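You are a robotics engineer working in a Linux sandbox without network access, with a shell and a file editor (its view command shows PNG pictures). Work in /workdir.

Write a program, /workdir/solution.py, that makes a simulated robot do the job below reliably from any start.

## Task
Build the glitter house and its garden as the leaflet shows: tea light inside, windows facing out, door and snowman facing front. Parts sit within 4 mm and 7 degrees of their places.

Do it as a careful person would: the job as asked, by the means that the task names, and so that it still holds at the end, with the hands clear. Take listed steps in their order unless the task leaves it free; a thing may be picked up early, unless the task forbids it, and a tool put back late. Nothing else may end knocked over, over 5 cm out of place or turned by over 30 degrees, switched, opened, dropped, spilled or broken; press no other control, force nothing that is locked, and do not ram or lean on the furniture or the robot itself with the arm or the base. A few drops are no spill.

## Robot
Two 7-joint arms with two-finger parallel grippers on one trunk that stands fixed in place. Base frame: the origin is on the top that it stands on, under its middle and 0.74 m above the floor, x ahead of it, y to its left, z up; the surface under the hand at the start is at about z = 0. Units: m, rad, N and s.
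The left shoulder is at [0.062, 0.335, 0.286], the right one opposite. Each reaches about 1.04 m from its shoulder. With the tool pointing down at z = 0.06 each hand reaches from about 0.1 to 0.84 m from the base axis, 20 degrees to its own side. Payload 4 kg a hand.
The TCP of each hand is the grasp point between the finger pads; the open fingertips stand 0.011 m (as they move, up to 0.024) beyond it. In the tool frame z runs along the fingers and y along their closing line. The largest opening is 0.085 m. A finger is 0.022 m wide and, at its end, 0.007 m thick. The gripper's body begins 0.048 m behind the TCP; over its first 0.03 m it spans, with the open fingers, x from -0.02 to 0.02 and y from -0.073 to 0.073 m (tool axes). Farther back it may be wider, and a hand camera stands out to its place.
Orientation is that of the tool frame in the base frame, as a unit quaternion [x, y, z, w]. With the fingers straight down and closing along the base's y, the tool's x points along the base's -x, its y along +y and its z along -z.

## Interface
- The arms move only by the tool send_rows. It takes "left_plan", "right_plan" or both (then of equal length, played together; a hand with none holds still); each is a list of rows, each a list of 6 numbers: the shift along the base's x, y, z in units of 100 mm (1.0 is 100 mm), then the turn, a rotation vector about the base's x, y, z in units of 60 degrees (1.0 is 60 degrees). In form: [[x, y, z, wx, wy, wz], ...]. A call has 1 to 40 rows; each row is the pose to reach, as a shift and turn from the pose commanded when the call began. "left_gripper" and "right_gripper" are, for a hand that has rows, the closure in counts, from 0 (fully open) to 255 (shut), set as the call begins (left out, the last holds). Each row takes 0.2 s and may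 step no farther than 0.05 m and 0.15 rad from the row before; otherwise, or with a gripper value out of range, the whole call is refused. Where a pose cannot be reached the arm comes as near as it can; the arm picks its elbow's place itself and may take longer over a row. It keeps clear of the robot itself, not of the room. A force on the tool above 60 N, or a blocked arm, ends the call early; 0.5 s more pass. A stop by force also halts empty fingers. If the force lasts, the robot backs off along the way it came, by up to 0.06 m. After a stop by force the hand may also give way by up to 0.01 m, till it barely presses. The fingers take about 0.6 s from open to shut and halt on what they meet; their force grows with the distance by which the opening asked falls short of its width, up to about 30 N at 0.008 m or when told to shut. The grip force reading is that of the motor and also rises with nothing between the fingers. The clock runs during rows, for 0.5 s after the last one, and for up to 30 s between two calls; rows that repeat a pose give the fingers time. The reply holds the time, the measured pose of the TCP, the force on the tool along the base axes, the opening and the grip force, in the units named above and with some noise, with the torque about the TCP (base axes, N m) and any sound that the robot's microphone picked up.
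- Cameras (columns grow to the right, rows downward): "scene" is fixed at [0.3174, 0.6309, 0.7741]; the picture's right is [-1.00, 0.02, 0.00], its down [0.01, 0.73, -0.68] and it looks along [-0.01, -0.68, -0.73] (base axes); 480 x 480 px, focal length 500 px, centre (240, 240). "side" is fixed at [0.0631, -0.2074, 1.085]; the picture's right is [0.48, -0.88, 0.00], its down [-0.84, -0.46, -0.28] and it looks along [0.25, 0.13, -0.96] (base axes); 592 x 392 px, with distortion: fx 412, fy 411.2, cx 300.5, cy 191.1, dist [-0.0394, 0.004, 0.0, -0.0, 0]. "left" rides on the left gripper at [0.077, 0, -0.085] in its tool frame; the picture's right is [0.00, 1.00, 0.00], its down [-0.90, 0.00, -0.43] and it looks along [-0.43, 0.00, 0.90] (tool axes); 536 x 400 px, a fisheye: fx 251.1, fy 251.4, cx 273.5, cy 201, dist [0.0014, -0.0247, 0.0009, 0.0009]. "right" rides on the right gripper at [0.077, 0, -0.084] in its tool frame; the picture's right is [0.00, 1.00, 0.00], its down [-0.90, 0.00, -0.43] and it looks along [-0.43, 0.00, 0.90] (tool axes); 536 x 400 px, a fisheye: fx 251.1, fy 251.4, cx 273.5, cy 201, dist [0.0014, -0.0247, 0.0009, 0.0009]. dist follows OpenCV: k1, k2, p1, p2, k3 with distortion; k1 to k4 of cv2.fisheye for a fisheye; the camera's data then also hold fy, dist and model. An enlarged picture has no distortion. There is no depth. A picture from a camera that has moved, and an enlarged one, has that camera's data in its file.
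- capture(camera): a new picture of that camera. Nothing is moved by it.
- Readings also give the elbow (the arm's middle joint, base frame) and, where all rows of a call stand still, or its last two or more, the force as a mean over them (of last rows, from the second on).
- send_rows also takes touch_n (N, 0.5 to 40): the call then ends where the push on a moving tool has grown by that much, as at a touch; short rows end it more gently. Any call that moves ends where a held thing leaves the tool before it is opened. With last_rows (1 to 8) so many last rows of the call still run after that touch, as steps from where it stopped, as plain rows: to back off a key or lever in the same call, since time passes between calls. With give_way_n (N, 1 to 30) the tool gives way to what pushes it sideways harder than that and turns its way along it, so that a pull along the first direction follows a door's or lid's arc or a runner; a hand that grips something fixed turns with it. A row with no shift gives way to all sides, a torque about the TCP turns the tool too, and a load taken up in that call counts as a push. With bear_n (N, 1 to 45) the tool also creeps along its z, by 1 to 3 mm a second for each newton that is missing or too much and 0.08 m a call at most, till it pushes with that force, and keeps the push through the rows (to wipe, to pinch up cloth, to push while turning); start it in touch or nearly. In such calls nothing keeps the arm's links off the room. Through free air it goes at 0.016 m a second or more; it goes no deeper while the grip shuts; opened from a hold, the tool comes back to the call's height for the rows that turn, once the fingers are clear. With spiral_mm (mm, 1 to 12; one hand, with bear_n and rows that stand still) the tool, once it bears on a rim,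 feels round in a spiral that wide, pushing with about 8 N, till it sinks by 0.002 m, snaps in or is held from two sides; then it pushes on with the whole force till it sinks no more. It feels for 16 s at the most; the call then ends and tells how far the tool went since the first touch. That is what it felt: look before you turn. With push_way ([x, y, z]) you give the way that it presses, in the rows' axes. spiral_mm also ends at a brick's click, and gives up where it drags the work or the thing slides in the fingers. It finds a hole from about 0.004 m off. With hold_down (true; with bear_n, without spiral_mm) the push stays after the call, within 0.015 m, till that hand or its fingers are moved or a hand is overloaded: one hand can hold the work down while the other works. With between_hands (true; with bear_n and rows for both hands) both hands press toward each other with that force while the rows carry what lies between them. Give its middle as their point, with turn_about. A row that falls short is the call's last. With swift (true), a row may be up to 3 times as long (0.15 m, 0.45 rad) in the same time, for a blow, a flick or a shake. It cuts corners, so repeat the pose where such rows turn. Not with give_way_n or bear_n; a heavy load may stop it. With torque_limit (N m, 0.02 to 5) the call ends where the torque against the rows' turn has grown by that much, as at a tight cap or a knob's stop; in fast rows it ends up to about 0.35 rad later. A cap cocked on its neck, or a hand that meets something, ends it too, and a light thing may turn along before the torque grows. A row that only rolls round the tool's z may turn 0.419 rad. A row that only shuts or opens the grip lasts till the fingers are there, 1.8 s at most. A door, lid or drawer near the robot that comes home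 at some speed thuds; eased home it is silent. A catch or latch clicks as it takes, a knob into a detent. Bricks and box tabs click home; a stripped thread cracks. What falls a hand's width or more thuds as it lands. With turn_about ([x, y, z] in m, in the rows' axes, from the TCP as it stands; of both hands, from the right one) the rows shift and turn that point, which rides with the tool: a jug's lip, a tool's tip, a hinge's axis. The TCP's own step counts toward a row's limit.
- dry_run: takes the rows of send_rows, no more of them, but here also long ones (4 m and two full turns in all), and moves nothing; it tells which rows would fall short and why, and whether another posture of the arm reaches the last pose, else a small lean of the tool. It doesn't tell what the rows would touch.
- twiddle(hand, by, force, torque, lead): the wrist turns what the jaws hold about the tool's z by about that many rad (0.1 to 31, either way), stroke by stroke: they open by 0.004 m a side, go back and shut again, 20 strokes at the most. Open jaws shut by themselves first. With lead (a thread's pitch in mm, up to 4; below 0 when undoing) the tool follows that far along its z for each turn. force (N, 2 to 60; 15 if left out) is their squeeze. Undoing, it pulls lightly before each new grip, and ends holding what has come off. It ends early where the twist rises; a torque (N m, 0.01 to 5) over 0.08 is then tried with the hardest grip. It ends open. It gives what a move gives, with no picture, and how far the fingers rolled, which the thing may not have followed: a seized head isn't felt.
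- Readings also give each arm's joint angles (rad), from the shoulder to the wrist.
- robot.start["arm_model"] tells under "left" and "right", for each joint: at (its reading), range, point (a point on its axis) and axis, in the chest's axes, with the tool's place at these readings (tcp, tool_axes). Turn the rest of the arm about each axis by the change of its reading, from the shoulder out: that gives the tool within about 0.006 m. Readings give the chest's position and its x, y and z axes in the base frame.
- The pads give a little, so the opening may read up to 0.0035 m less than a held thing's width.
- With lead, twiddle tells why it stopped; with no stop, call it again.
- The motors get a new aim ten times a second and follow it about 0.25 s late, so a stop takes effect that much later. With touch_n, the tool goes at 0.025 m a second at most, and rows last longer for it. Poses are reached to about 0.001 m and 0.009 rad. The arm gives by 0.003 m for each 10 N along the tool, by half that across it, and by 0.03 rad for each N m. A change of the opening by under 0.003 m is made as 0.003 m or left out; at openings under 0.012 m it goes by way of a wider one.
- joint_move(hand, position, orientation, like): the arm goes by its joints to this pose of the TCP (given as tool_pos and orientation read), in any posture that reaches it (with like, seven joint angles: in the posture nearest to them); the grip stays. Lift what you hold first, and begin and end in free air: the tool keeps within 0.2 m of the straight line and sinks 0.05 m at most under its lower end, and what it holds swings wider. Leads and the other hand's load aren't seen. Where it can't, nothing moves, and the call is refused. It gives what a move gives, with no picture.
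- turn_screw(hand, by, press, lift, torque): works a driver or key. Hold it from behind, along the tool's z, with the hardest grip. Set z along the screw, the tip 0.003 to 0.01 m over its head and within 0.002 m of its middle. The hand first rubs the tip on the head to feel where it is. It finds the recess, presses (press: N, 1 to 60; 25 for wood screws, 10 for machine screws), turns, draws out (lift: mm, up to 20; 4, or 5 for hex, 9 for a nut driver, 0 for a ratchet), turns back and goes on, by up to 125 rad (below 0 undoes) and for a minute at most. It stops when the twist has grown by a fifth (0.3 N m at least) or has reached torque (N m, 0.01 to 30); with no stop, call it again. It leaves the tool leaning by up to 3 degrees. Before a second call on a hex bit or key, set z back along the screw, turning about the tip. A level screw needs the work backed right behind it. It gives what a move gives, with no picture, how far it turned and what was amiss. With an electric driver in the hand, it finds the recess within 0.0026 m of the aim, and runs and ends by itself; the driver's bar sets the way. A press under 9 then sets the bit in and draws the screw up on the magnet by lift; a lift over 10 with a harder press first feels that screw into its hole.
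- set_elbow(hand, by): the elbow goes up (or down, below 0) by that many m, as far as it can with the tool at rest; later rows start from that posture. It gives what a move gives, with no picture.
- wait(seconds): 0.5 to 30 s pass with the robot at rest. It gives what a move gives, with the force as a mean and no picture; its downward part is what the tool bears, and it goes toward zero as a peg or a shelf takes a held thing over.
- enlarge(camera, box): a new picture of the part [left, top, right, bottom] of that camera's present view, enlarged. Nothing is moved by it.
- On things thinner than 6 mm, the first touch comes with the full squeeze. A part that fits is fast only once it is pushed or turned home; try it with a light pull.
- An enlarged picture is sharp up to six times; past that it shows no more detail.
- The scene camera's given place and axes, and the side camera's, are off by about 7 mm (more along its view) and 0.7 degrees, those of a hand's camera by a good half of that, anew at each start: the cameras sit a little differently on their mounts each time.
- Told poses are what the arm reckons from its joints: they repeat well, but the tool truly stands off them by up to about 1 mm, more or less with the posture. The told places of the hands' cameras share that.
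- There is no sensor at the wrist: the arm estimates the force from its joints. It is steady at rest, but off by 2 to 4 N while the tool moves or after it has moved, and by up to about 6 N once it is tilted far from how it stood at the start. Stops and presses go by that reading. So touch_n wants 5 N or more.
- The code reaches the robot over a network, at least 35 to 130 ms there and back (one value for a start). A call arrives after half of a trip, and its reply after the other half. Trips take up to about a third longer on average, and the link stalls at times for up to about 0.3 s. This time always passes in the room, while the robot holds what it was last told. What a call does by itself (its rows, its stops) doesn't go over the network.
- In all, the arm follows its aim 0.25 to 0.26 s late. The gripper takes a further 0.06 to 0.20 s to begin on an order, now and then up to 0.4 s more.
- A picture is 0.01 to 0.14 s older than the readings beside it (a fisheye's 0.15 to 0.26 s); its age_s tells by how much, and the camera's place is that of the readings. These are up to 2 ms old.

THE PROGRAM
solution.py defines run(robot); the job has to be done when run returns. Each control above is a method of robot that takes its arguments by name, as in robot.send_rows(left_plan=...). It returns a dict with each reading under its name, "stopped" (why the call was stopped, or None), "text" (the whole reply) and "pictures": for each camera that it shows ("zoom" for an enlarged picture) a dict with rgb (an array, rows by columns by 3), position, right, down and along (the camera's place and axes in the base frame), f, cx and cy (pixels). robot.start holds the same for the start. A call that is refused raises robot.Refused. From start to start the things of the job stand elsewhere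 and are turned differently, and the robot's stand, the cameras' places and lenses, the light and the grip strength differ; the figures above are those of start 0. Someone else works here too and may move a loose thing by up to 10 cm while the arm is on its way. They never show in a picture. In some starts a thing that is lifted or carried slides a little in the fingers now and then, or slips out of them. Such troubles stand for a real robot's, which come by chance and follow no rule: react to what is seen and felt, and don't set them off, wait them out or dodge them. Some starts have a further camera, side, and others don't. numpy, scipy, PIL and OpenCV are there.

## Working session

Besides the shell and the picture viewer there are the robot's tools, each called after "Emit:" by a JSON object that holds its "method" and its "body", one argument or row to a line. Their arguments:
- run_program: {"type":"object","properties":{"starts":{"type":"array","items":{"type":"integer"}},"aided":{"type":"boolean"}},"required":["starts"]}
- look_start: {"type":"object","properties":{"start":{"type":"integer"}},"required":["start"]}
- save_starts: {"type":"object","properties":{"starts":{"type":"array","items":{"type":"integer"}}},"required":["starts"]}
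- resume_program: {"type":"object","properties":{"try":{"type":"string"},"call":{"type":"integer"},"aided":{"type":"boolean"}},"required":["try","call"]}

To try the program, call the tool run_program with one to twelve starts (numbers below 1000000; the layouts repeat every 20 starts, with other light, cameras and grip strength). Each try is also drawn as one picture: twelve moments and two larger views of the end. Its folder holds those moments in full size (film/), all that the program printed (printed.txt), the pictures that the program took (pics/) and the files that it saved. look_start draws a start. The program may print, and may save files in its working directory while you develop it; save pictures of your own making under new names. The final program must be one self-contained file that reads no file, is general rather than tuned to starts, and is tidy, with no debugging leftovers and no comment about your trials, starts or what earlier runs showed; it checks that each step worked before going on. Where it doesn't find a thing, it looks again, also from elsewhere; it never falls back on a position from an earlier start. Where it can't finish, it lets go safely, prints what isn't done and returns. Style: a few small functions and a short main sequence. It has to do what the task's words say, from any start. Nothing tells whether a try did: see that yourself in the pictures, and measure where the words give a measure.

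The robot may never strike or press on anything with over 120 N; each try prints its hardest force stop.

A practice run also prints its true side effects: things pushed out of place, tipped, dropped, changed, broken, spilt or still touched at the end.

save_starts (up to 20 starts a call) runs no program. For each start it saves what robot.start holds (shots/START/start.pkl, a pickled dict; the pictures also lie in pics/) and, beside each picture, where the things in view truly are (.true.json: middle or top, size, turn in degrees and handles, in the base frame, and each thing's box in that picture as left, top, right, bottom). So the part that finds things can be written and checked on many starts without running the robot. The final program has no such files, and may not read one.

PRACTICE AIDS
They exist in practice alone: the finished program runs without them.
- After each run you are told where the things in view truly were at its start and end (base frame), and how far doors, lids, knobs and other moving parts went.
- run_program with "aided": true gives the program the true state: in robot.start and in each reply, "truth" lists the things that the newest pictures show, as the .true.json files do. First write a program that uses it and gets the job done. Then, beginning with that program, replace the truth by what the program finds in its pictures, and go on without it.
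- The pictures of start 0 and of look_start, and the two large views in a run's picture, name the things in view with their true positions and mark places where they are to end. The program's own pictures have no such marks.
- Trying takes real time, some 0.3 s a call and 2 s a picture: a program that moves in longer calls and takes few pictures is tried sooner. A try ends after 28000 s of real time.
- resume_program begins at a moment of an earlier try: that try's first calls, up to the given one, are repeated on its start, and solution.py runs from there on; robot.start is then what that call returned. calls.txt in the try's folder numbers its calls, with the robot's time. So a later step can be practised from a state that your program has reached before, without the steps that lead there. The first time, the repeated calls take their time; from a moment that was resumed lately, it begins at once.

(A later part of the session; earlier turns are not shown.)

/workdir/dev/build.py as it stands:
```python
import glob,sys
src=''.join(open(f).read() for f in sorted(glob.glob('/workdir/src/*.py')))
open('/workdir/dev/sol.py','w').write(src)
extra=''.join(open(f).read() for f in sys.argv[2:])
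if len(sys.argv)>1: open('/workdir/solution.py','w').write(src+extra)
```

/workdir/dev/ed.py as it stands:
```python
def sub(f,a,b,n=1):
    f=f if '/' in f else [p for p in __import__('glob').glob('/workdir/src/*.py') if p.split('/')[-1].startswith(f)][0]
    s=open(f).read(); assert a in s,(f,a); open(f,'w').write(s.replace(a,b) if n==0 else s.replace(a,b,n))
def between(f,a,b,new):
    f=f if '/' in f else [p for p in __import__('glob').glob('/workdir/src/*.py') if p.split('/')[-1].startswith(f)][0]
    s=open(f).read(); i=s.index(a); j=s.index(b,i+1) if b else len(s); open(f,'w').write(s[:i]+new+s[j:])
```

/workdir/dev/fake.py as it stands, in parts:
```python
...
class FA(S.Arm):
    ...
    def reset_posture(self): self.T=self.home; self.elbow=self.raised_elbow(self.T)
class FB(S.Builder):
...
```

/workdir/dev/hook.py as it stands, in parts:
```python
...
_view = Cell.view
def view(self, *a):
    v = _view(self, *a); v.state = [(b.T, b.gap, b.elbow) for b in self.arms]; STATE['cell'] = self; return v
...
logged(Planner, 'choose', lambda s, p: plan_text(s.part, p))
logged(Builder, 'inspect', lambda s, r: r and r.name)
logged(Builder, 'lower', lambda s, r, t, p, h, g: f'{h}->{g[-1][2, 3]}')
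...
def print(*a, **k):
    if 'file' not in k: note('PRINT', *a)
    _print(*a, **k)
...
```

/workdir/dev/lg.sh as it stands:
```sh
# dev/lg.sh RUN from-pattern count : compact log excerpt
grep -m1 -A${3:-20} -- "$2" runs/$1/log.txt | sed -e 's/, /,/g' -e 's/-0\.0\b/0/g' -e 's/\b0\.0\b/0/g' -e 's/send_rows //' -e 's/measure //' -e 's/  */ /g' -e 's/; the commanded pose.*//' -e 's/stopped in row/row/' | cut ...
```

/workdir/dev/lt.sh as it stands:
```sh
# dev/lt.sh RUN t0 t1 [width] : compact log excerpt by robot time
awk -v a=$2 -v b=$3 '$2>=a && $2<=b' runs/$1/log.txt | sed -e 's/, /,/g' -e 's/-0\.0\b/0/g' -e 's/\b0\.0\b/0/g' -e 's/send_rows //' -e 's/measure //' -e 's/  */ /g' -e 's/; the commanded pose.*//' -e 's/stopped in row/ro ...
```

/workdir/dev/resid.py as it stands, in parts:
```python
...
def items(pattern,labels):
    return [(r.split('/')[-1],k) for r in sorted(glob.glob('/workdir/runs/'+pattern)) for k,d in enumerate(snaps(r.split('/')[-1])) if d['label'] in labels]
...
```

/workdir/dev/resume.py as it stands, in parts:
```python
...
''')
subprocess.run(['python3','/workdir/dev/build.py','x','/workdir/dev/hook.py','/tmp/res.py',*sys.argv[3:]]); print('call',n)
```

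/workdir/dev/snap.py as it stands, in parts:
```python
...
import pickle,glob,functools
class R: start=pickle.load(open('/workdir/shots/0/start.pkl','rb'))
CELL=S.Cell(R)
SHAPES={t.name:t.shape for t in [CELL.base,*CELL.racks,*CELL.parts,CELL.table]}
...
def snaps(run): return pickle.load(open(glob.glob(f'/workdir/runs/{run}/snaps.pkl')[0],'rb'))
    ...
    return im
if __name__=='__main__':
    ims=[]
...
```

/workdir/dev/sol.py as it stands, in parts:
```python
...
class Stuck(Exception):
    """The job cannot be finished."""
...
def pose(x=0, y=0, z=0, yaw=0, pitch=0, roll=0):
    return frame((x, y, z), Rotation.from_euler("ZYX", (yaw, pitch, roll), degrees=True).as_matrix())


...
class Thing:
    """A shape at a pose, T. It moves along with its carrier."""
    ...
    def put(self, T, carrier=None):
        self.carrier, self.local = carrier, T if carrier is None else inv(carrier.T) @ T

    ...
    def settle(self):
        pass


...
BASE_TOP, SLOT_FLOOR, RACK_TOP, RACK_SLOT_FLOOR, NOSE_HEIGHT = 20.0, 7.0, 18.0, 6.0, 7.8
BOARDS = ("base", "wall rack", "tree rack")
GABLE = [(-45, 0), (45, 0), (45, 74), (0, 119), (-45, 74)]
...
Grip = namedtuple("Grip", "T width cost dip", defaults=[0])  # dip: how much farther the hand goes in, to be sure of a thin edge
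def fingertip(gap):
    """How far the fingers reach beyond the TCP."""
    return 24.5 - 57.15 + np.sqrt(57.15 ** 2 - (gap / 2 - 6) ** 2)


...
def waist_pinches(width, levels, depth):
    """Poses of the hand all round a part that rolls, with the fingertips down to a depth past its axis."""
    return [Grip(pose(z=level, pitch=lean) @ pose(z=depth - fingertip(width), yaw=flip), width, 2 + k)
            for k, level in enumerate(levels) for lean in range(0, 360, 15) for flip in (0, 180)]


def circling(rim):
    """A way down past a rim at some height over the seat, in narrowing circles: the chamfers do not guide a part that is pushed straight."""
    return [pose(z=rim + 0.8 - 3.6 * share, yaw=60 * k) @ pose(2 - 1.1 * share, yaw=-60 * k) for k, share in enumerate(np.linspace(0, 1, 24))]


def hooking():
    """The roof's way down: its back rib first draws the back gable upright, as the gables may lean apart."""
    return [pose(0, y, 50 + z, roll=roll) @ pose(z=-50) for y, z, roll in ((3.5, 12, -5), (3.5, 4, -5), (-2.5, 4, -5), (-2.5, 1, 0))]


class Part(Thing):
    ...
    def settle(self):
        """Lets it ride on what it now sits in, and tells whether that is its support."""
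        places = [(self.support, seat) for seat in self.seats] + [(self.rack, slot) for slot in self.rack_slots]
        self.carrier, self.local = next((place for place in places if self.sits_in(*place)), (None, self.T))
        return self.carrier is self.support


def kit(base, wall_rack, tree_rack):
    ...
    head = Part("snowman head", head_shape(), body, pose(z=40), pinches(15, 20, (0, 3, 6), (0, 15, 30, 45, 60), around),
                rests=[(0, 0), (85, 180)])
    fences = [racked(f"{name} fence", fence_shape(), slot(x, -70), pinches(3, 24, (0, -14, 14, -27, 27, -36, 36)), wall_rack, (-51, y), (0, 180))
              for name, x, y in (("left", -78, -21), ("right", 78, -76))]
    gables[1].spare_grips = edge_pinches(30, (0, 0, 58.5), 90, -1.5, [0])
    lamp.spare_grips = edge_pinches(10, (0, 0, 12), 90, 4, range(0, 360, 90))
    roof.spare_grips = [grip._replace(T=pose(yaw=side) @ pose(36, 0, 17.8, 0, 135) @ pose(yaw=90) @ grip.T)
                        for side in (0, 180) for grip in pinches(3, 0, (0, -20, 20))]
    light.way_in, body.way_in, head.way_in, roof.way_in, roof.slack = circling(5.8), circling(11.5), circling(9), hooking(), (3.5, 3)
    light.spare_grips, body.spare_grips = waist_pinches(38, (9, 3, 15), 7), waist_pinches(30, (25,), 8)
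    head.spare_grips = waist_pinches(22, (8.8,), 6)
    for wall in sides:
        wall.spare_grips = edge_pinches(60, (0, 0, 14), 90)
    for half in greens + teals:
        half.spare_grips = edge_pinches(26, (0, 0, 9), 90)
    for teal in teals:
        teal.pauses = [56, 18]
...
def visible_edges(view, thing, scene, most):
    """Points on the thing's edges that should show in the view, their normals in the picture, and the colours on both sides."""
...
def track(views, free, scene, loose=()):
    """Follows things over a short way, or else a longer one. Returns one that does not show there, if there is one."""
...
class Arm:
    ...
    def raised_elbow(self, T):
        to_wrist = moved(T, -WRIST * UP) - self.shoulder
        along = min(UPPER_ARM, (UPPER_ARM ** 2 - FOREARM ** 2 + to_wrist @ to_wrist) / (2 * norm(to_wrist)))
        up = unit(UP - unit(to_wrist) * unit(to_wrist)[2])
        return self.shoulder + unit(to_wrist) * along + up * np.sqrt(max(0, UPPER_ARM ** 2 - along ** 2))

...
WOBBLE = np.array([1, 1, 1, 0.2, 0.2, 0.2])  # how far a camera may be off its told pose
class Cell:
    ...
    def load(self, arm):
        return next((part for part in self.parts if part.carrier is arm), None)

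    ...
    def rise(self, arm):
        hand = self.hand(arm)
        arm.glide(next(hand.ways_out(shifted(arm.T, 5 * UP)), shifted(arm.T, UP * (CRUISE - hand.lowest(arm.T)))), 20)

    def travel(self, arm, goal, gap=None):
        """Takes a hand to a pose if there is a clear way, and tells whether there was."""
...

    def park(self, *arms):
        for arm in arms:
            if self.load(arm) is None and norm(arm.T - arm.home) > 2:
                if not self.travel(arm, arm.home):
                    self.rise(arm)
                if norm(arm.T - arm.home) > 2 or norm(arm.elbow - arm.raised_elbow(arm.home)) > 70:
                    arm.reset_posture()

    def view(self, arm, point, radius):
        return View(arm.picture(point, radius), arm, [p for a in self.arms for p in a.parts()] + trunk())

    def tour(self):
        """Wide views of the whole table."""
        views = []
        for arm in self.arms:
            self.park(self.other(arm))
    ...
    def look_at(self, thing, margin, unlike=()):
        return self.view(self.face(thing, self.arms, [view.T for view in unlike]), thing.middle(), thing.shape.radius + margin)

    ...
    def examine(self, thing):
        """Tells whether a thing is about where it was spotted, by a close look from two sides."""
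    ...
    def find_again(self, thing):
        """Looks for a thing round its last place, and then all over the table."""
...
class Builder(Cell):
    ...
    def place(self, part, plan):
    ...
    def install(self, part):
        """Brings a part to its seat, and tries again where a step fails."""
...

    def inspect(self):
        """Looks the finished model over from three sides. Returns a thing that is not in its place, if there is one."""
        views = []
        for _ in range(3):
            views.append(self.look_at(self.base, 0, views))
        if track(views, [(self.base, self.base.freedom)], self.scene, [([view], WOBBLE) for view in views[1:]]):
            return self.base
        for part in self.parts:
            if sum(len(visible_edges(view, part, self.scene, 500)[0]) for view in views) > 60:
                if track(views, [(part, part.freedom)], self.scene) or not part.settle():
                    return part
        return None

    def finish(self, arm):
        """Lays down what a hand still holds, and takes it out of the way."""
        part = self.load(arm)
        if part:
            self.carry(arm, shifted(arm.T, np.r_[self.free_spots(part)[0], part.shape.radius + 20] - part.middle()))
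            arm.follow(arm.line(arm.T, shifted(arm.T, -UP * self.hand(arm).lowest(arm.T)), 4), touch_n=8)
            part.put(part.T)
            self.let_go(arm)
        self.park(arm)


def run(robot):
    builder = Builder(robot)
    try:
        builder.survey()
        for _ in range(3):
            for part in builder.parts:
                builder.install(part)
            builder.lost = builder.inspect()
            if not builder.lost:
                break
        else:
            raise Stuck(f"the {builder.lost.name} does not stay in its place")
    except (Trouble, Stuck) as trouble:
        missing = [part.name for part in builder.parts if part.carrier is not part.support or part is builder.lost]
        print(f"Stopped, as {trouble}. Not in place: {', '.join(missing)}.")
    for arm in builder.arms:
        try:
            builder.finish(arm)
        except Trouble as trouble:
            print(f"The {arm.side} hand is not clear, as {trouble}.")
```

```bash
cd /workdir; bash dev/lg.sh 022_start39 "choose right teal" 44 210 | sed 's/ tree half//g; s/ ([a-z]* hand): the force on the tool changed by as much as was asked/ TOUCH/'
```

```text
 402 679.0 choose right teal left on right green lean 0/0 grip [-16.0,0,79.0]
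 406 686.5 #72 check tree rack 0.45 | right teal 0.58 d[-0.3,-0.1,0.1,0,-0.2,0.4] true[-1.3,-2.3,-0.1] y-87.0/-87 t0/0.2
 409 691.1 left gap 3.1 F [0.3,1.5,1.2] z 98.1 
 410 692.7 pick right teal
 413 697.3 #73 check base 0.67 d[-0.1,1.8,0,0,0,0] true[-2.7,0.6,0.1] y-100.0/-100 t0/0.2
 418 702.0 #74 base 0.71 true[-2.4,-0.3,-0.2] | right green 0.59 true[-1.4,0,-0.4] | right teal 0.70 d[2.2,0,-4.0,0,-1.0,0] true[-1.5,-0.6,-17.4] y-10.0/-10 t1/1.2 seat[2.2,-0.5,131.0,0.3,-1
 421 704.5 #75 base 0.72 true[-2.0,0.1,-0.2] | right green 0.66 true[-1.1,0.3,-0.2] | right teal 0.70 d[0.1,0,-3.3,0,-0.4,0] true[-0.8,0,-14.1] y-11.0/-10 t0/0.4 seat[0,-0.2,106.9,0,-0.3,-0.
 424 706.5 #76 base 0.72 true[-1.9,0,0] | right green 0.66 true[-1.1,0.3,0.1] | right teal 0.70 d[0.1,0,-0.2,0,-0.2,0] true[-0.5,-0.3,-14.3] y-10.0/-10 t1/0.5 seat[0.5,0.2,110.5,-0.3,0,0.4]
 425 711.2 left gap 2.8 F [-0.1,1.3,1.4] z 162.4 
 426 712.6 left gap 2.8 F [-0.1,1.2,1.4] z 162.6 
 428 712.6 #77 base 0.77 true[-1.8,0.3,0.1] | right green 0.67 true[-1.5,0.5,0.4] | right teal 0.68 d[0.1,0,0.5,0,-0.4,0] true[-1.0,0,-14.0] y-11.0/-10 t0/0.7 seat[0.1,0.5,56.5,0.4,-0.1,-0.2
 428 712.6 lower 110->56.0
 430 712.6 #78 base 0.79 true[-1.8,0.3,0.2] | right green 0.66 true[-1.4,0.4,0.6] | right teal 0.70 d[0.2,0,0.1,0,-0.2,0] true[-0.9,0,-14.1] y-11.0/-10 t0/1.0 seat[0.3,0.5,56.7,0.4,-0.3,-0.2
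 431 717.5 left gap 2.8 F [-0.3,3.4,1.3] z 124.3 
 432 718.9 left gap 2.8 F [-0.3,3.5,1.3] z 124.5 
 434 718.9 #79 base 0.77 true[-1.7,0.1,0.1] | right green 0.77 true[-0.7,-0.4,0.6] | right teal 0.69 d[0,0,-0.3,0,0,0] true[-0.8,-0.6,-14.5] y-11.0/-10 t1/0.5 seat[0.4,0,18.2,-0.1,-0.3,-0.1]
 434 718.9 lower 56->18.0
 436 718.9 #80 base 0.79 true[-1.7,0.1,0.1] | right green 0.77 true[-0.7,-0.5,0.6] | right teal 0.66 d[-0.1,0,0,0,0.1,0] true[-0.8,-0.6,-14.5] y-11.0/-10 t1/0.4 seat[0.4,0.1,18.2,-0.1,-0.3,0
 437 727.2 left gap 3.1 F [-1.0,2.6,0.5] z 120.8 row 29 TOUCH
 438 728.6 left gap 3.1 F [-0.3,3.3,0.4] z 120.7 
 440 728.6 #81 base 0.78 true[-1.7,0.8,0.1] | right green 0.73 true[-0.5,0.6,0.6] | right teal 0.51 d[-0.7,0,0.2,0,1.1,0] true[-0.3,1.0,-12.9] y-9.0/-10 t1/0.9 seat[-0.9,-0.9,14.6,-0.7,0.9,0
 443 730.6 #82 base 0.77 true[-1.8,0.1,0.2] | right green 0.78 true[-0.7,0.4,0.8] | right teal 0.62 d[0.8,0,0.8,0,-1.1,0] true[-0.5,0,-14.2] y-10.0/-11 t1/0.1 seat[-0.3,0.4,19.0,0.2,0.1,-0.1
 444 737.8 left gap 2.8 F [0.4,2.5,-0.2] z 120.0 row 29 TOUCH
 445 739.2 left gap 2.8 F [0.2,2.6,-0.8] z 120.0 
 447 739.2 #83 base 0.77 true[-0.8,0.5,0.2] | right green 0.79 true[-0.6,-0.1,0.8] | right teal 0.66 d[0.8,0,-0.1,0,-0.5,0] true[-0.8,0.5,-13.9] y-11.0/-11 t0/0.5 seat[-0.5,0.4,14.7,0.2,-0.4
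 450 741.1 #84 base 0.77 true[-0.8,0.2,0.1] | right green 0.76 true[-1.1,-0.2,0.7] | right teal 0.49 d[-0.1,0,0.5,0,0,0] true[-0.9,-1.1,-14.1] y-11.0/-11 t1/0.5 seat[0.2,1.3,17.9,0.9,-0.7,-0
 451 748.5 left gap 3.1 F [-1.1,3.4,0] z 119.8 row 29 TOUCH
 452 749.8 left gap 3.1 F [-1.6,3.5,0.4] z 119.9 
 454 749.8 #85 base 0.78 true[-0.6,0.6,0.2] | right green 0.81 true[-0.6,0.8,0.8] | right teal 0.54 d[0.5,0,0,0,-0.5,0] true[-0.1,0.3,-14.1] y-10.0/-10 t1/1.3 seat[-0.2,-0.5,14.9,-0.9,-0.5,0
 457 751.7 #86 base 0.76 true[-0.6,1.1,0.2] | right green 0.80 true[-0.6,1.4,0.8] | right teal 0.61 d[0,0,0.2,0,-0.2,0] true[-0.4,1.0,-14.7] y-10.0/-11 t1/1.3 seat[0,-0.7,18.5,-1.1,-0.4,-0.3
 458 759.0 left gap 3.1 F [0.4,4.9,1.6] z 120.1 row 28 TOUCH
 459 760.3 left gap 3.1 F [0.7,4.0,1.2] z 120.0 
 461 760.3 #87 base 0.76 true[-0.8,0.8,0.1] | right green 0.76 true[-1.3,0.8,0.8] | right teal 0.46 d[-0.9,0,0.1,0,0.9,0] true[-1.3,1.3,-14.5] y-10.0/-11 t2/0.7 seat[-0.1,-0.9,15.3,-0.5,0,-0
 464 762.3 #88 base 0.78 true[-0.7,1.0,0.1] | right green 0.79 true[-1.4,0.6,0.7] | right teal 0.65 d[1.2,0,0.1,0,-1.0,0] true[-0.6,0.4,-14.2] y-10.0/-10 t1/0.4 seat[0.4,0.1,17.8,-0.1,-0.5,0
 465 769.6 left gap 2.8 F [-0.1,1.4,0.6] z 119.7 row 29 TOUCH
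 466 771.0 left gap 2.8 F [-0.1,1.3,-0.5] z 119.7 
 468 771.0 #89 base 0.76 true[-0.5,1.0,0.2] | right green 0.79 true[-1.2,1.0,0.7] | right teal 0.61 d[0.8,0,-0.8,0,-0.1,0] true[-0.8,0.8,-13.2] y-10.0/-10 t1/0.6 seat[-1.2,0,13.9,-0.2,0.8,0]
 469 772.9 lower RAISED Trouble it catches on its way in
 470 778.7 place RAISED Trouble it catches on its way in
 470 778.7 PRINT right teal: it catches on its way in
 471 780.1 left gap 2.8 F [-1.2,2.9,-0.9] z 269.5 
 474 782.6 choose right teal left on right green lean 4/3 grip [-16.0,0,86.0]
 477 784.4 #90 check base 0.64 d[-0.6,0.8,0,0,0,0] true[-1.3,0.5,0.2] y-100.0/-100 t0/0.3
 482 792.8 #91 base 0.74 true[-1.1,0.2,0.2] | right green 0.64 true[-1.8,-0.4,0.7] | right teal 0.73 d[0.4,0,1.3,0,-0.2,0] true[-0.5,0.5,-14.4] y-10.0/-10 t0/0.5 seat[0.5,-0.9,133.2,0.5,-0.2
 485 795.6 #92 base 0.75 true[-1.0,0.2,0.3] | right green 0.68 true[-1.7,-0.3,0.8] | right teal 0.69 d[0.4,0,-1.9,0,0,0] true[-0.9,0,-12.5] y-10.0/-10 t0/0.1 seat[0.1,0.7,105.2,0.2,0.2,0.1]
```

```bash
cd /workdir; bash dev/lg.sh 022_start28 "install left fence" 16 200; tail -4 runs/022_start28/log.txt | cut -c1-150; for s in 21 22; do grep -B9 -m1 "inspect [a-z]" runs/022_start$s/log.txt | tail -4| tr -d , | cut -c1-170; grep " inspect [a-z]* *[a-z]*$" runs/022_start$s/log.txt; done
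```

```text
 578 961.7 install left fence DONE
 579 961.7 dry: left hand would fall short: row 4,5 (row 4: the arm would meet the other arm; short by 0.009 m and 0 rad; another posture of the arm reaches the last pose)
 580 967.6 SHORT [ -0.5 4.1 -17.6] 0.1 [ 85. 21. 43. 113. -6. 63. 40.] 6
 580 967.6 PRINT right fence: the arm fell short
 581 967.6 dry: left hand would fall short: row 1 (row 1: the arm would meet the other arm; short by 0.018 m and 0 rad; another posture of the arm reaches the last pose)
 582 967.6 dry: left hand would fall short: row 1 (row 1: the arm would meet the other arm; short by 0.016 m and 0 rad; another posture of the arm reaches the last pose)
 583 968.9 SHORT [ -0.5 3.1 -17.6] 0 [ 85. 21. 43. 113. -6. 63. 40.] 2
 583 968.9 PRINT right fence: the arm fell short
 584 968.9 dry: left hand would fall short: row 1 (row 1: the arm would meet the other arm; short by 0.018 m and 0 rad; another posture of the arm reaches the last pose)
 585 968.9 dry: left hand would fall short: row 1 (row 1: the arm would meet the other arm; short by 0.016 m and 0 rad; another posture of the arm reaches the last pose)
 586 970.3 SHORT [ -0.6 3.2 -17.5] 0 [ 85. 21. 43. 113. -6. 63. 40.] 2
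 586 970.3 PRINT right fence: the arm fell short
 587 970.3 dry: left hand would fall short: row 1 (row 1: the arm would meet the other arm; short by 0.018 m and 0 rad; another posture of the arm reaches the last pose)
 588 970.3 dry: left hand would fall short: row 1 (row 1: the arm would meet the other arm; short by 0.016 m and 0 rad; another posture of the arm reaches the last pose)
 589 971.6 SHORT [ -0.6 3.2 -17.6] 0 [ 85. 21. 43. 113. -6. 63. 40.] 2
 589 971.6 PRINT right fence: the arm fell short
 590 971.6 dry: left hand would fall short: row 1 (row 1: the arm would meet the other arm; short by 0.018 m and 0 rad; another posture of the arm reaches the last pose)
 609  979.4   dry: left hand would fall short: row 1 (row 1: the arm would meet the other arm; short by 0.016 m and 0.0 rad; another posture of the ar
 610  980.7   SHORT [ -0.6   3.2 -17.5] 0.0 [ 85.  21.  43. 113.  -6.  63.  40.] 2
 610  980.7 PRINT The left hand is not clear, as the arm fell short.
 612  985.7 END real 1671 cpu 137
 650 1054.0 place right fence
 650 1054.0 install right fence DONE
 662 1079.5   joint_move right gap 84.8 F [-0.9 -2.3 -0.8] z 330.0  
 665 1082.3 #120 inspect base 0.87 d[0.5 0.6 0.0 -0.0 0.0 0.0] true[-0.4 -0.2 -0.4] y-80.0/-80 t0/0.1
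 665 1082.3 inspect right wall
 689 1124.6 inspect right wall
 712 1169.3 inspect right wall
 698 1175.1 place right fence
 698 1175.1 install right fence DONE
 710 1207.9   joint_move left gap 85.1 F [-0.5 -0.8 1.1] z 329.7  
 713 1211.0 #133 inspect base 0.77 d[0.6 -0.7 -0.0 0.0 -0.0 0.0] true[0.8 -0.2 -0.7] y-79.0/-79 t0/0.1
 713 1211.0 inspect snowman head
 741 1268.6 inspect snowman head
 770 1334.1 inspect snowman head
```

```bash
cd /workdir; for s in 22 34 36; do grep "| snowman head.*seat" runs/022_start$s/log.txt | sed -e 's/, /,/g; s/measure //; s/snowman //g; s/ y[-0-9.\/]* t/ t/; s/ d\[[^]]*\]//' | awk '{$1="";$2="";print}' | cut -c1-150 | head -7; echo; done; grep "| \(left\|right\) fence.*seat" runs/022_start30/log.txt | sed -e 's/, /,/g; s/measure //; s/ y[-0-9.\/]* t/ t/' | awk '{$1="";$2="";print}' | cut -c1-170 | head -12
```

```text
  #109 base 0.96 true[0.2,-0.2,-0.4] | body 0.89 true[0.5,-0.6,0.6] | head 0.90 true[0.3,0.0,-0.0] t0/0.7 seat[0.4,-1.6,39.2,0.5,-0.0,0.0]
  #110 base 0.95 true[0.3,-0.3,-0.3] | body 0.84 true[0.7,-0.7,0.7] | head 0.89 true[0.5,0.0,0.1] t0/0.3 seat[-0.2,0.4,14.2,-0.0,-0.2,0.1]
  #111 base 0.95 true[0.4,-0.1,-0.4] | body 0.83 true[0.4,0.3,0.7] | head 0.88 true[0.7,-0.1,0.2] t2/1.6 seat[1.2,-0.6,9.0,0.1,1.7,0.0]
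  #112 base 0.96 true[0.4,-0.1,-0.4] | body 0.86 true[0.4,0.2,0.7] | head 0.88 true[1.3,-0.0,0.1] t2/1.4 seat[-0.8,-0.8,14.2,-0.3,1.4,-1.0]
  #113 base 0.94 true[0.4,-0.0,-0.3] | body 0.86 true[0.4,-0.6,0.8] | head 0.91 true[0.5,-0.7,0.1] t4/3.8 seat[0.7,-0.1,9.4,-3.7,1.2,-0.0]
  #114 base 0.95 true[0.4,-0.2,-0.3] | body 0.85 true[0.5,-0.7,0.8] | head 0.89 true[0.5,-0.8,1.0] t4/3.8 seat[-0.4,-0.9,14.5,-3.8,1.0,-2.1]
  #115 base 0.93 true[0.2,0.0,-0.5] | body 0.88 true[0.5,-0.2,0.6] | head 0.86 true[0.9,-0.2,0.8] t0/0.3 seat[0.4,-0.9,8.4,-1.1,-0.6,-0.1]

  #101 base 0.87 true[-0.9,0.2,-0.3] | body 0.89 true[-0.2,-0.3,0.5] | head 0.94 true[-0.5,-0.9,-0.3] t0/0.3 seat[1.9,1.1,38.4,-0.4,0.3,0.1]
  #102 base 0.90 true[-1.0,-0.0,-0.4] | body 0.89 true[-0.1,-0.5,0.5] | head 0.94 true[-0.2,-0.7,0.1] t0/0.2 seat[-0.1,1.1,14.0,0.3,-0.1,-0.1]
  #103 base 0.90 true[0.1,0.1,-0.5] | body 0.91 true[0.2,-0.1,0.3] | head 0.91 true[-0.3,-0.3,0.2] t1/1.1 seat[0.7,-1.0,8.7,-0.5,-1.6,0.0]
  #104 base 0.91 true[0.0,0.4,-0.4] | body 0.88 true[-0.3,-0.0,0.4] | head 0.94 true[0.1,-0.8,-0.5] t1/1.4 seat[-0.5,1.0,14.5,1.1,-0.8,2.1]
  #105 base 0.89 true[-0.1,0.3,-0.5] | body 0.88 true[-0.6,-0.3,0.3] | head 0.91 true[-0.6,-0.2,-0.5] t7/6.7 seat[-2.3,-0.9,10.5,-3.6,5.7,0.2]
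  #106 base 0.89 true[-0.1,0.1,-0.6] | body 0.86 true[-0.6,-0.4,0.2] | head 0.89 true[-0.4,-1.3,-0.0] t7/6.8 seat[-2.3,-1.1,16.0,-3.8,5.7,0.1]
  #107 base 0.93 true[-0.1,0.3,-0.5] | body 0.89 true[-0.6,-0.2,0.3] | head 0.91 true[-0.3,-0.3,-0.5] t0/0.0 seat[-0.1,0.7,13.5,-0.0,-0.1,0.1]

  #156 base 0.97 true[0.4,1.1,-1.3] | body 0.87 true[0.6,1.6,-0.1] | head 0.90 true[0.6,1.6,-0.1] t2/2.0 seat[0.8,0.5,38.6,1.8,1.1,-0.0]
  #156 base 0.97 true[0.5,1.0,-1.3] | body 0.88 true[0.7,1.4,0.1] | head 0.90 true[0.6,1.5,-0.1] t2/2.0 seat[0.8,0.7,38.7,1.7,1.0,5.9]
  #157 base 0.97 true[0.8,0.8,-1.0] | body 0.84 true[1.1,1.2,0.4] | head 0.88 true[0.6,0.9,-0.2] t0/0.5 seat[0.9,0.7,14.2,0.3,-0.0,-0.3]
  #158 base 0.97 true[0.7,0.9,-1.0] | body 0.83 true[0.0,1.4,0.4] | head 0.87 true[0.4,1.0,0.1] t2/1.4 seat[-0.2,-1.5,9.0,-1.9,-0.3,0.4]
  #159 base 0.96 true[0.9,0.7,-0.9] | body 0.86 true[1.2,1.2,0.5] | head 0.88 true[1.1,0.8,0.5] t1/1.0 seat[-0.2,-1.1,13.6,-1.2,-0.4,-1.3]
  #160 base 0.96 true[0.7,0.7,-0.8] | body 0.80 true[0.1,1.1,0.6] | head 0.87 true[0.9,0.7,0.4] t2/1.6 seat[0.5,-0.9,8.8,-1.6,1.2,0.3]
  #161 base 0.97 true[0.7,0.7,-0.8] | body 0.81 true[0.1,1.0,0.7] | head 0.89 true[1.1,0.7,0.3] t1/1.2 seat[-0.4,1.0,14.0,-1.4,0.9,-2.3]

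  #108 base 0.83 true[-0.0,0.2,-0.7] | left fence 0.91 d[0.9,0.0,-0.1,-0.0,0.1,0.0] true[-0.4,-0.7,-1.1] t0/0.2 seat[0.5,2.0,45.4,0.2,0.2,-0.0]
  #109 base 0.88 true[0.0,0.4,-0.5] | left fence 0.92 d[0.6,0.0,-0.6,0.0,0.0,-0.0] true[-0.4,-0.1,-0.2] t0/0.3 seat[-0.0,-1.1,19.7,-0.2,-0.1,-0.1]
  #110 base 0.85 true[-0.3,0.4,-0.3] | left fence 0.80 d[0.0,-0.0,0.6,-0.0,-0.2,0.0] true[0.1,0.4,-0.8] t0/0.2 seat[0.5,0.2,0.5,-0.0,-0.2,0.0]
  #111 base 0.90 true[-0.4,0.3,-0.2] | left fence 0.74 d[-0.4,0.1,-1.0,0.1,0.3,-0.3] true[-1.0,0.1,-0.8] t0/0.1 seat[0.3,0.1,-0.4,0.0,0.2,-0.2]
  #114 base 0.72 true[-0.9,-0.9,-0.2] | right fence 0.88 d[2.9,0.0,-0.4,0.0,0.1,0.0] true[-0.6,0.8,-0.8] t0/0.1 seat[2.2,1.0,44.5,-0.0,0.1,0.2]
  #115 base 0.80 true[-1.0,-0.0,-0.3] | right fence 0.86 d[0.4,0.0,-0.4,0.0,-0.0,0.0] true[-0.6,1.0,-0.2] t0/0.1 seat[-0.5,0.1,18.9,0.1,0.1,-0.3]
  #116 base 0.82 true[-0.9,0.3,-0.3] | right fence 0.83 d[-2.6,0.0,3.1,0.0,6.1,-0.0] true[-0.2,2.0,-0.6] t6/6.0 seat[0.6,-0.3,7.3,0.1,6.0,0.3]
  #117 base 0.77 true[-0.5,-0.1,-0.3] | right fence 0.89 d[-0.1,0.0,0.1,-0.0,0.3,0.0] true[0.2,1.9,-0.9] t6/6.4 seat[-6.1,0.8,19.6,0.0,6.5,-0.2]
  #118 base 0.76 true[-0.8,-0.4,-0.4] | right fence 0.86 d[-0.6,-0.0,-0.1,0.0,0.1,-0.0] true[-0.4,1.0,-0.8] t0/0.3 seat[0.1,0.1,19.4,-0.1,-0.2,0.0]
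  #119 base 0.65 true[-0.9,-0.7,-0.2] | right fence 0.81 d[-2.1,-0.0,3.5,0.0,6.7,0.0] true[-0.5,2.4,0.0] t7/6.6 seat[1.9,0.1,6.9,0.0,6.6,0.2]
  #120 base 0.70 true[0.3,-0.9,-0.2] | right fence 0.90 d[-1.1,-0.0,0.1,0.0,0.2,-0.0] true[-0.8,1.5,-0.8] t7/7.2 seat[-7.0,1.6,20.7,0.0,7.2,0.0]
  #121 base 0.76 true[0.1,-1.0,-0.2] | right fence 0.85 d[0.2,0.0,-0.1,0.0,-0.0,0.0] true[-0.3,1.4,-0.5] t0/0.1 seat[-0.1,-0.2,19.3,-0.1,0.1,-0.0]
```

```bash
cd /workdir; for s in 21 22; do grep "#.* inspect" runs/022_start$s/log.txt | head -16 | sed -e 's/, /,/g; s/ tree half//; s/inspect//; s/ y[-0-9.\/]* t/ t/;s/-0\.0\b/0/g;s/\b0\.0\b/0/g' | awk '{$1="";$2="";print}' | cut -c1-110; done; grep -h "#.* inspect" runs/022_start*/log.txt | sed 's/.*inspect[!WIDE]* //; s/ d\[.*//' | awk '{v=$NF; $NF=""; if(!($0 in m)||v<m[$0])m[$0]=v} END{for(k in m)printf "%s%s; ",k,m[k]}'; echo; tail -12 runs/022_start38/log.txt | cut -c1-170
```

```text
  #120 base 0.87 d[0.5,0.6,0,0,0,0] true[-0.4,-0.2,-0.4] t0/0.1
  #120 back wall 0.88 d[0.1,-0.3,0,-2.3,0.4,0] true[-0.2,-0.9,-0.1] t2/2.4
  #120 door wall 0.81 d[-0.1,-0.9,-0.2,-0.5,0,-0.8] true[0,-0.2,0.1] t0/0.4
  #120 left wall 0.77 d[-1.9,-0.9,0.6,-0.4,2.4,-0.9] true[-1.7,-0.4,-1.2] t0/2.5
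  #120 right wall 0.47 d[-2.4,-5.1,6.0,0.1,0,0.1] true[0.2,5.6,-6.7] t0/0.1
  #124 base 0.84 d[-0.1,-0.2,0,0,0,0] true[-0.2,-0.3,-0.4] t0/0.1
  #124 back wall 0.84 d[0.1,0.2,0,-1.6,0.1,0.1] true[-0.3,-0.6,-0.1] t2/1.7
  #124 door wall 0.68 d[0,-1.1,-0.5,-1.0,0.1,-0.7] true[-0.1,-0.1,0.4] t0/0.9
  #124 left wall 0.73 d[1.0,-0.8,-0.2,-0.7,-0.7,-0.1] true[-0.6,0,-0.4] t0/0.9
  #124 right wall 0.51 d[-2.5,-5.3,6.1,-0.1,0.7,0.2] true[0.1,5.6,-6.8] t0/0.6
  #128 base 0.84 d[0.2,0,0,0,0,0] true[-0.2,-0.1,-0.4] t0/0.1
  #128 back wall 0.86 d[-0.1,0.3,0,-1.5,0.4,0.2] true[-0.2,-0.6,-0.1] t2/1.7
  #128 door wall 0.69 d[0.1,-0.9,-0.2,-0.5,-0.1,-0.7] true[0.2,0,0.2] t0/0.4
  #128 left wall 0.81 d[0.8,-0.9,-0.3,-0.8,-0.5,-0.3] true[-0.7,0.1,-0.3] t0/0.9
  #128 right wall 0.50 d[-2.5,-5.2,6.1,0,0.3,0.1] true[0.4,5.7,-6.7] t0/0.2
  #133 base 0.77 d[0.6,-0.7,0,0,0,0] true[0.8,-0.2,-0.7] t0/0.1
  #133 door wall 0.70 d[0,-0.1,-0.7,1.0,0,-0.4] true[1.0,0.2,-0.5] t1/1.1
  #133 right wall 0.87 d[-0.4,-0.4,-0.5,0.1,0.2,1.3] true[0.7,0.1,-0.3] t0/0.2
  #133 roof 0.89 d[-0.2,0.4,-1.4,-0.2,0,0.3] true[1.0,-0.3,0.8] t0/0.1
  #133 left green 0.60 d[0.3,0.2,-1.0,0.1,-0.1,-0.2] true[1.0,0.3,0.7] t0/0.3
  #133 right green 0.61 d[-0.3,-0.3,-0.7,-0.1,0,0.9] true[0.8,-0.5,0.5] t0/0
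  #133 left teal 0.78 d[-0.3,-0.2,-2.2,-0.2,0.5,1.0] true[1.2,0.2,1.2] t0/0.4
  #133 right teal 0.81 d[-0.2,0.2,-1.0,0,0.1,0.6] true[0.8,-0.4,0.3] t0/0.1
  #133 street lamp 0.75 d[0.4,0.2,-1.0,0,-0.3,-0.1] true[1.3,0,0.8] t0/0.3
  #133 snowman body 0.75 d[0.2,-0.6,0,-1.0,0.1,0] true[1.8,0.6,0.3] t0/1.1
  #133 snowman head 0.82 d[-0.3,0.3,-0.4,-0.3,0,0] true[1.6,0.5,0.2] t0/0.2
  #133 snowman head 0.83 d[0,0,0,0,-0.1,0] true[1.6,0.5,0.1] t0/0.3
  #137 base 0.82 d[-0.3,1.2,0,0,0,0] true[-0.3,-0.7,-0.7] t0/0.1
  #137 back wall 0.71 d[0.3,-1.0,0,-0.8,0.3,1.9] true[-1.1,-1.7,-0.4] t2/0.9
  #137 door wall 0.68 d[0.5,-0.5,-0.8,1.1,-0.4,-0.8] true[0.3,-0.2,-0.4] t1/1.2
  #137 left wall 0.66 d[0.4,0.5,-1.5,0.4,-0.2,0.5] true[0.5,-0.2,0.6] t0/0.3
door wall 0.60; left green tree half 0.51; roof 0.72; left wall 0.56; left fence 0.43; snowman body 0.51; street lamp 0.61; left teal tree half 0.68; snowman head 0.74; back wall 0.50; right green tree half 0.48; right wall 0.47; right fence 0.44; right teal tree half 0.59; base 0.64; 
  54  119.5 fit_closely #2 examine roof 0.89 1v True col 0.98 [434.7, -236.0, 11.2, 10.0, 10.5, 91.2] true[0.2, 1.6, -1.5] y92.0/92 t13/13.1
  57  125.7 fit_closely #3 examine roof 0.87 2v True col 0.96 [433.9, -235.9, 10.8, 10.1, 10.5, 91.1] true[0.9, 1.6, -1.0] y92.0/92 t13/13.1
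  61  136.3 fit_closely #4 examine tea light 0.74 1v True col 0.85 [270.1, 244.7, 26.2, 122.0, -57.1, -27.9] true[-0.1, 0.7, -0.9] y-19.0/-51 t131/131.8
  65  151.5   joint_move right gap 85.2 F [-1.9, -0.5, -0.2] z 330.4  
  68  155.2 fit_closely #5 examine tea light 0.83 2v True col 0.85 [270.5, 245.3, 26.0, 125.1, -51.5, -30.7] true[-0.5, 0.0, -0.6] y-19.0/-47 t131/131.8
  73  165.6 fit_closely #6 examine snowman body 0.96 1v True col 0.86 [245.2, -349.5, 0.7, -0.0, -0.3, -169.9] true[0.8, 1.4, -0.2] y36.0/-170 t0/0.2
  76  173.0 fit_closely #7 examine snowman body 0.95 2v True col 0.76 [246.2, -349.4, 1.1, -0.1, -0.2, -169.9] true[-0.2, 1.4, -0.6] y36.0/-170 t0/0.2
  79  181.4 fit_closely #8 examine snowman head 0.95 1v True col 0.79 [161.4, -329.3, 1.2, 0.1, -0.1, -5.8] true[0.7, 1.3, -1.1] y-5.0/-6 t0/0.1
  82  189.1 fit_closely #9 examine snowman head 0.91 2v True col 0.75 [161.3, -329.7, 1.1, -0.1, -0.1, -5.8] true[0.7, 1.7, -1.0] y-5.0/-6 t0/0.2
  84  194.4 choose tea light NONE
  84  194.4 PRINT Stopped, as there is no way to grip the tea light. Not in place: tea light, back wall, door wall, left wall, right wall, roof, left green tree half, rig
  84  194.4 END real 359 cpu 55
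```

```bash
cd /workdir/dev; cat > plan_at.py <<'E'
# plan for a part in the scene of a snap: plan_at.py RUN k part
import sys,os; A=sys.argv[1:]; sys.argv[1:]=[]
from fake import *
from snap import snaps,SHAPES
def builder(run,k):
    class R: start=pickle.load(open('/workdir/shots/0/start.pkl','rb'))
    b=FB(R); by={t.name:t for t in [b.base,*b.racks,*b.parts]}; things=snaps(run)[k]['things']
    for n,T,c in things:
        t=by.setdefault(n,S.Thing(n,SHAPES[n])); t.put(T); b.scene.append(t)
    for n,T,c in things:
        if c in by: by[n].put(T,by[c])
    for a in b.arms: a.reset_posture()
    return b,by
if __name__=='__main__':
    b,by=builder(A[0],int(A[1])); print([(n,t.T[:2,3].round().tolist()) for n,t in by.items() if n in('leaflet','base','wall rack')]); b.install(by[A[2]])
E
WHY=1 DEAD=1 OMP_NUM_THREADS=1 python3 plan_at.py 022_start38 9 "tea light" 2>&1 | tail -22 | cut -c1-150; python3 snap.py 022_start38 5
```

```text
[('base', [250.0, 81.0]), ('wall rack', [291.0, 400.0]), ('leaflet', [447.0, 146.0])]
    NO PLAN tea light 2 [260. 237.  14.]
      (np.float64(0.2), 'left wall') 14 left 0.94 [-20.  26.  37.] inf
      (np.float64(-0.2), 'base') 16 left 0.88 [-11.  15.  37.] inf
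      (np.float64(-0.2), 'base') 16 right 0.99 [-11.  15. 397.] inf
      (np.float64(-0.9), 'base') 18 left 1.09 [-2.  3. 37.] inf
      (np.float64(-0.9), 'base') 18 right 0.96 [ -2.   3. 397.] inf
      (np.float64(-1.0), 'base') 16 left 0.86 [-11.  15. 217.] inf
      (np.float64(-1.0), 'base') 16 right 0.99 [-11.  15. 217.] inf
      (np.float64(-1.3), 'base') 18 left 1.09 [ -2.   3. 217.] inf
Traceback (most recent call last):
  File "/workdir/dev/plan_at.py", line 15, in <module>
    b,by=builder(A[0],int(A[1])); print([(n,t.T[:2,3].round().tolist()) for n,t in by.items() if n in('leaflet','base','wall rack')]); b.install(by[A[
                                                                                                                                       ~~~~~~~~~^^^^^^
  File "/workdir/dev/sol.py", line 1562, in install
    raise Stuck(f"there is no way to grip the {part.name}")
sol.Stuck: there is no way to grip the tea light
examine [0.83]
```

View /workdir/pics/t.png

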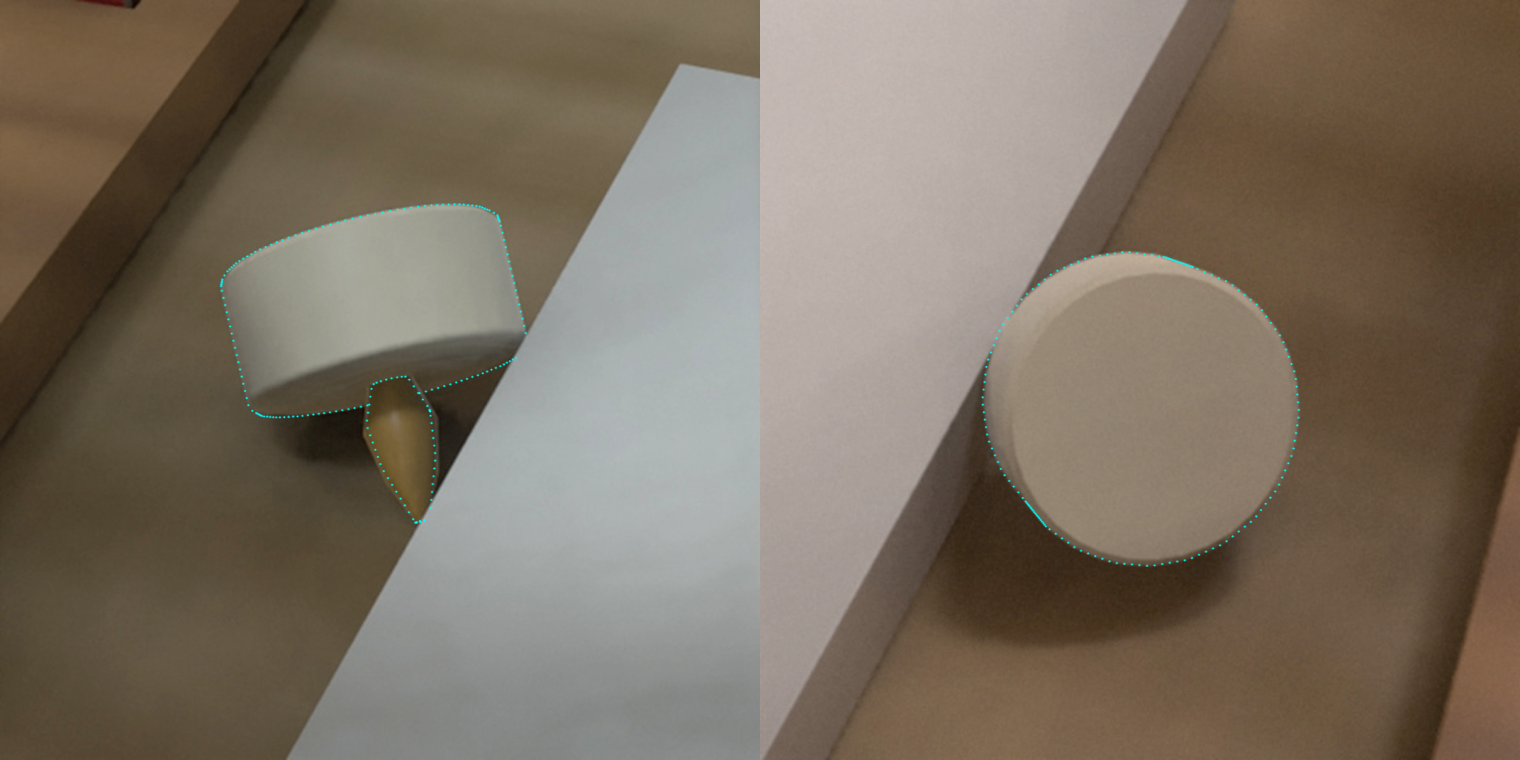

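```bash
cd /workdir/dev; cat > z2.py <<'E'
from ed import *
sub('b','''    return [Grip(pose(z=level, pitch=lean) @ pose(z=depth - fingertip(width), yaw=flip), width, 2 + k)
            for k, level in enumerate(levels) for lean in range(0, 360, 15) for flip in (0, 180)]''','''    return [Grip(pose(z=level, yaw=spin, pitch=lean) @ pose(z=depth - fingertip(width), yaw=flip), width, 2 + k + abs(spin) / 5)
            for k, level in enumerate(levels) for lean, spin, flip in itertools.product(range(0, 360, 15), (0, -20, 20, -35, 35), (0, 180))]''')
sub('b','circling(5.8), circling(11.5), circling(9), hooking()','circling(5.8), circling(11.5), [], hooking()')
between('f','    def park(','    def view(','''    def park(self, *arms):
        """Takes free hands home, the higher one first."""
        def away(arm):
            return self.load(arm) is None and norm(arm.T - arm.home) > 3

        arms = sorted(filter(away, arms), key=lambda arm: -arm.T[2, 3])
        for arm in arms:
            self.travel(arm, arm.home)
        for arm in arms:
            if away(arm) and not self.travel(arm, arm.home):
                self.rise(arm)
            if away(arm) or norm(arm.elbow - arm.raised_elbow(arm.home)) > 70:
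                arm.reset_posture()

''')
between('h','    def inspect(','    def finish','''    def inspect(self):
        """Looks the finished model over from three sides, and closely at what seems amiss. Tells whether all is in place."""
        views = []
        for _ in range(3):
            views.append(self.look_at(self.base, 0, views))
        if track(views, [(self.base, self.base.freedom)], self.scene, [([view], WOBBLE) for view in views[1:]]):
            self.find_again(self.base)
            return False
        for part in self.parts:
            seat = part.local
            if sum(len(visible_edges(view, part, self.scene, 500)[0]) for view in views) > 60:
                if track(views, [(part, part.freedom)], self.scene) or not part.settle():
                    part.put(part.support.T @ seat)
                    if not self.examine(part) or not part.settle():
                        self.find_again(part)
        return all(part.carrier is part.support for part in self.parts)

''')
sub('h','''            builder.lost = builder.inspect()
            if not builder.lost:
                break
        else:
            raise Stuck(f"the {builder.lost.name} does not stay in its place")''','''            if builder.inspect():
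                break
        else:
            raise Stuck("the parts do not stay in their places")''')
sub('/workdir/dev/hook.py',"lambda s, r: r and r.name","lambda s, r: r")
E
python3 z2.py; python3 build.py; WHY=1 OMP_NUM_THREADS=1 python3 plan_at.py 022_start38 9 "tea light" 2>&1 | tail -8 | cut -c1-150; cd ..; bash dev/lg.sh 022_start36 "choose left teal" 60 200 | grep -v " gap " | sed 's/ tree half//g; s/base [^|]*| //; s/ y[-0-9.\/]* t/ t/g' | head -34 | cut -c1-190
```

```text
      (np.float64(1.1), 'base') 6 right 0.88 [-14.  -5. 383.] inf
Traceback (most recent call last):
  File "/workdir/dev/plan_at.py", line 15, in <module>
    b,by=builder(A[0],int(A[1])); print([(n,t.T[:2,3].round().tolist()) for n,t in by.items() if n in('leaflet','base','wall rack')]); b.install(by[A[
                                                                                                                                       ~~~~~~~~~^^^^^^
  File "/workdir/dev/sol.py", line 1568, in install
    raise Stuck(f"there is no way to grip the {part.name}")
sol.Stuck: there is no way to grip the tea light
 359 644.4 choose left teal left on left green lean 0/0 grip [16.0,0,79.0]
 363 652.4 #62 check tree rack 0.65 | left teal 0.92 d[-0.9,-1.1,0,0.2,0,0.6] true[0.5,-1.8,-0.2] t0/0.2
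 367 659.0 pick left teal
 370 664.5 #63 check base 0.80 d[-0.3,-0.1,0,0,0,0] true[0.1,1.0,-0.3] t0/0.1
 375 671.1 #64 left green 0.54 true[-0.7,0,0.1] | left teal 0.43 d[2.7,0,-0.1,0,1.3,0] true[-0.7,0.7,-15.4] t0/1.3 seat[1.0,-0.7,132.5,-0.
 375 671.1 lower RAISED Trouble it has shifted too far in the hand
 376 674.2 place RAISED Trouble it has shifted too far in the hand
 376 674.2 PRINT left teal: it has shifted too far in the hand
 381 679.2 choose left teal left on tree rack lean 0/1 grip [12.0,0,79.0]
 384 685.1 #65 check tree rack 0.66 d[0.1,3.2,0,0,0,-0.1] 
 389 691.4 #66 tree rack 0.74 | left teal 0.50 d[0.6,0,-2.7,0,-0.8,0] true[0.4,1.2,-13.6] t1/0.9 seat[0.3,-0.7,38.9,-0.3,-0.8,-0.3]
 390 693.6 SHORT [ 0.7 -0.8 7.5] 0.6 [ 52. 40. -23. 88. 18. 55. 9.] 5
 392 693.6 #67 tree rack 0.80 | left teal 0.50 d[-0.9,0,0.6,0,0.4,0] true[-0.1,0.8,-13.7] t0/0.7 seat[-0.9,1.5,24.7,0.6,0.4,0.1]
 393 695.5 SHORT [ 1.2 -2.2 7.9] 0.5 [ 52. 40. -23. 88. 17. 54. 10.] 3
 393 695.5 lower RAISED Trouble the arm fell short
 394 698.2 SHORT [ -1.7 2.7 -15.8] 0.4 [ 51. 37. -24. 86. 16. 59. 11.] 10
 394 698.2 place RAISED Trouble the arm fell short
 394 698.2 PRINT left teal: the arm fell short
 399 703.8 choose left teal left on tree rack lean 1/1 grip [13.0,0,81.0]
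 402 708.0 #68 check tree rack 0.65 d[-0.3,-0.2,0,0,0,-0.1] 
 407 724.5 #69 tree rack 0.73 | left teal 0.44 d[-0.6,0,-2.7,0,4.4,0] true[0.6,5.5,-10.7] t2/4.5 seat[-0.5,0.5,39.4,0.3,4.5,0.2]
 408 726.6 SHORT [-0.4 -0.6 4.6] 0.6 [ 49. 37. -24. 94. 17. 48. 11.] 5
 410 726.6 #70 tree rack 0.77 | left teal 0.47 d[-0.5,0,-3.5,0,0.1,0] true[0.1,3.8,-7.5] t2/0.5 seat[-0.7,0.1,17.8,0.1,0.5,-0.4]
 414 734.7 #71 tree rack 0.78 | left teal 0.94 d[-4.0,0,-6.7,0,0.5,0] true[0.5,2.8,0.1] t0/0.3 seat[-0.4,1.1,9.7,0.2,-0.2,0.1]
 417 736.3 #72 tree rack 0.73 | left teal 0.93 d[-0.2,0,-0.2,0,-0.1,0] true[-0.2,2.4,0.1] t1/0.5 seat[-4.3,0.9,9.5,0.1,0.5,0]
 420 738.0 #73 tree rack 0.76 | left teal 0.92 d[-0.3,0,0.1,0,0.1,0] true[0.2,2.6,0.5] t0/0.2 seat[-0.6,-1.0,17.0,-0.1,0.2,0.1]
 424 746.6 #74 tree rack 0.77 | left teal 0.92 d[0,0,0.1,0,0.1,0] true[-0.1,2.4,0] t0/0.2 seat[1.4,1.9,9.4,0.2,0,0.1]
 427 748.3 #75 tree rack 0.75 | left teal 0.92 d[-0.2,0,0.1,0,0,0] true[-0.2,1.8,0.1] t1/0.3 seat[-0.6,0.5,17.3,-0.1,0.3,0.1]
 431 756.9 #76 tree rack 0.79 | left teal 0.94 d[-0.1,0,0.2,0,0.1,0] true[0.3,1.8,-0.3] t1/0.4 seat[0.3,0.3,9.6,0.3,0.4,0]
 434 758.6 #77 tree rack 0.75 | left teal 0.92 d[0.9,0,-0.4,0,-0.1,0] true[-0.2,3.1,-0.4] t0/0.2 seat[1.6,-1.4,16.8,-0.1,-0.1,0]
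 438 767.1 #78 tree rack 0.78 | left teal 0.94 d[-0.6,0,0.5,0,0,0] true[0.8,2.1,0] t0/0.2 seat[1.0,-0.3,9.4,-0.1,0,0]
 441 768.9 #79 tree rack 0.78 | left teal 0.91 d[0.5,0,-0.6,0,0.1,0] true[0.3,2.7,0.1] t0/0.2 seat[1.1,0,17.3,-0.1,0.1,0]
 445 777.3 #80 tree rack 0.78 | left teal 0.93 d[-1.3,0,0.7,0,0.1,0] true[0.4,2.4,-0.1] t0/0.2 seat[-1.8,-1.1,9.5,-0.1,0.2,0]
 446 779.1 lower RAISED Trouble it catches on its way in
```

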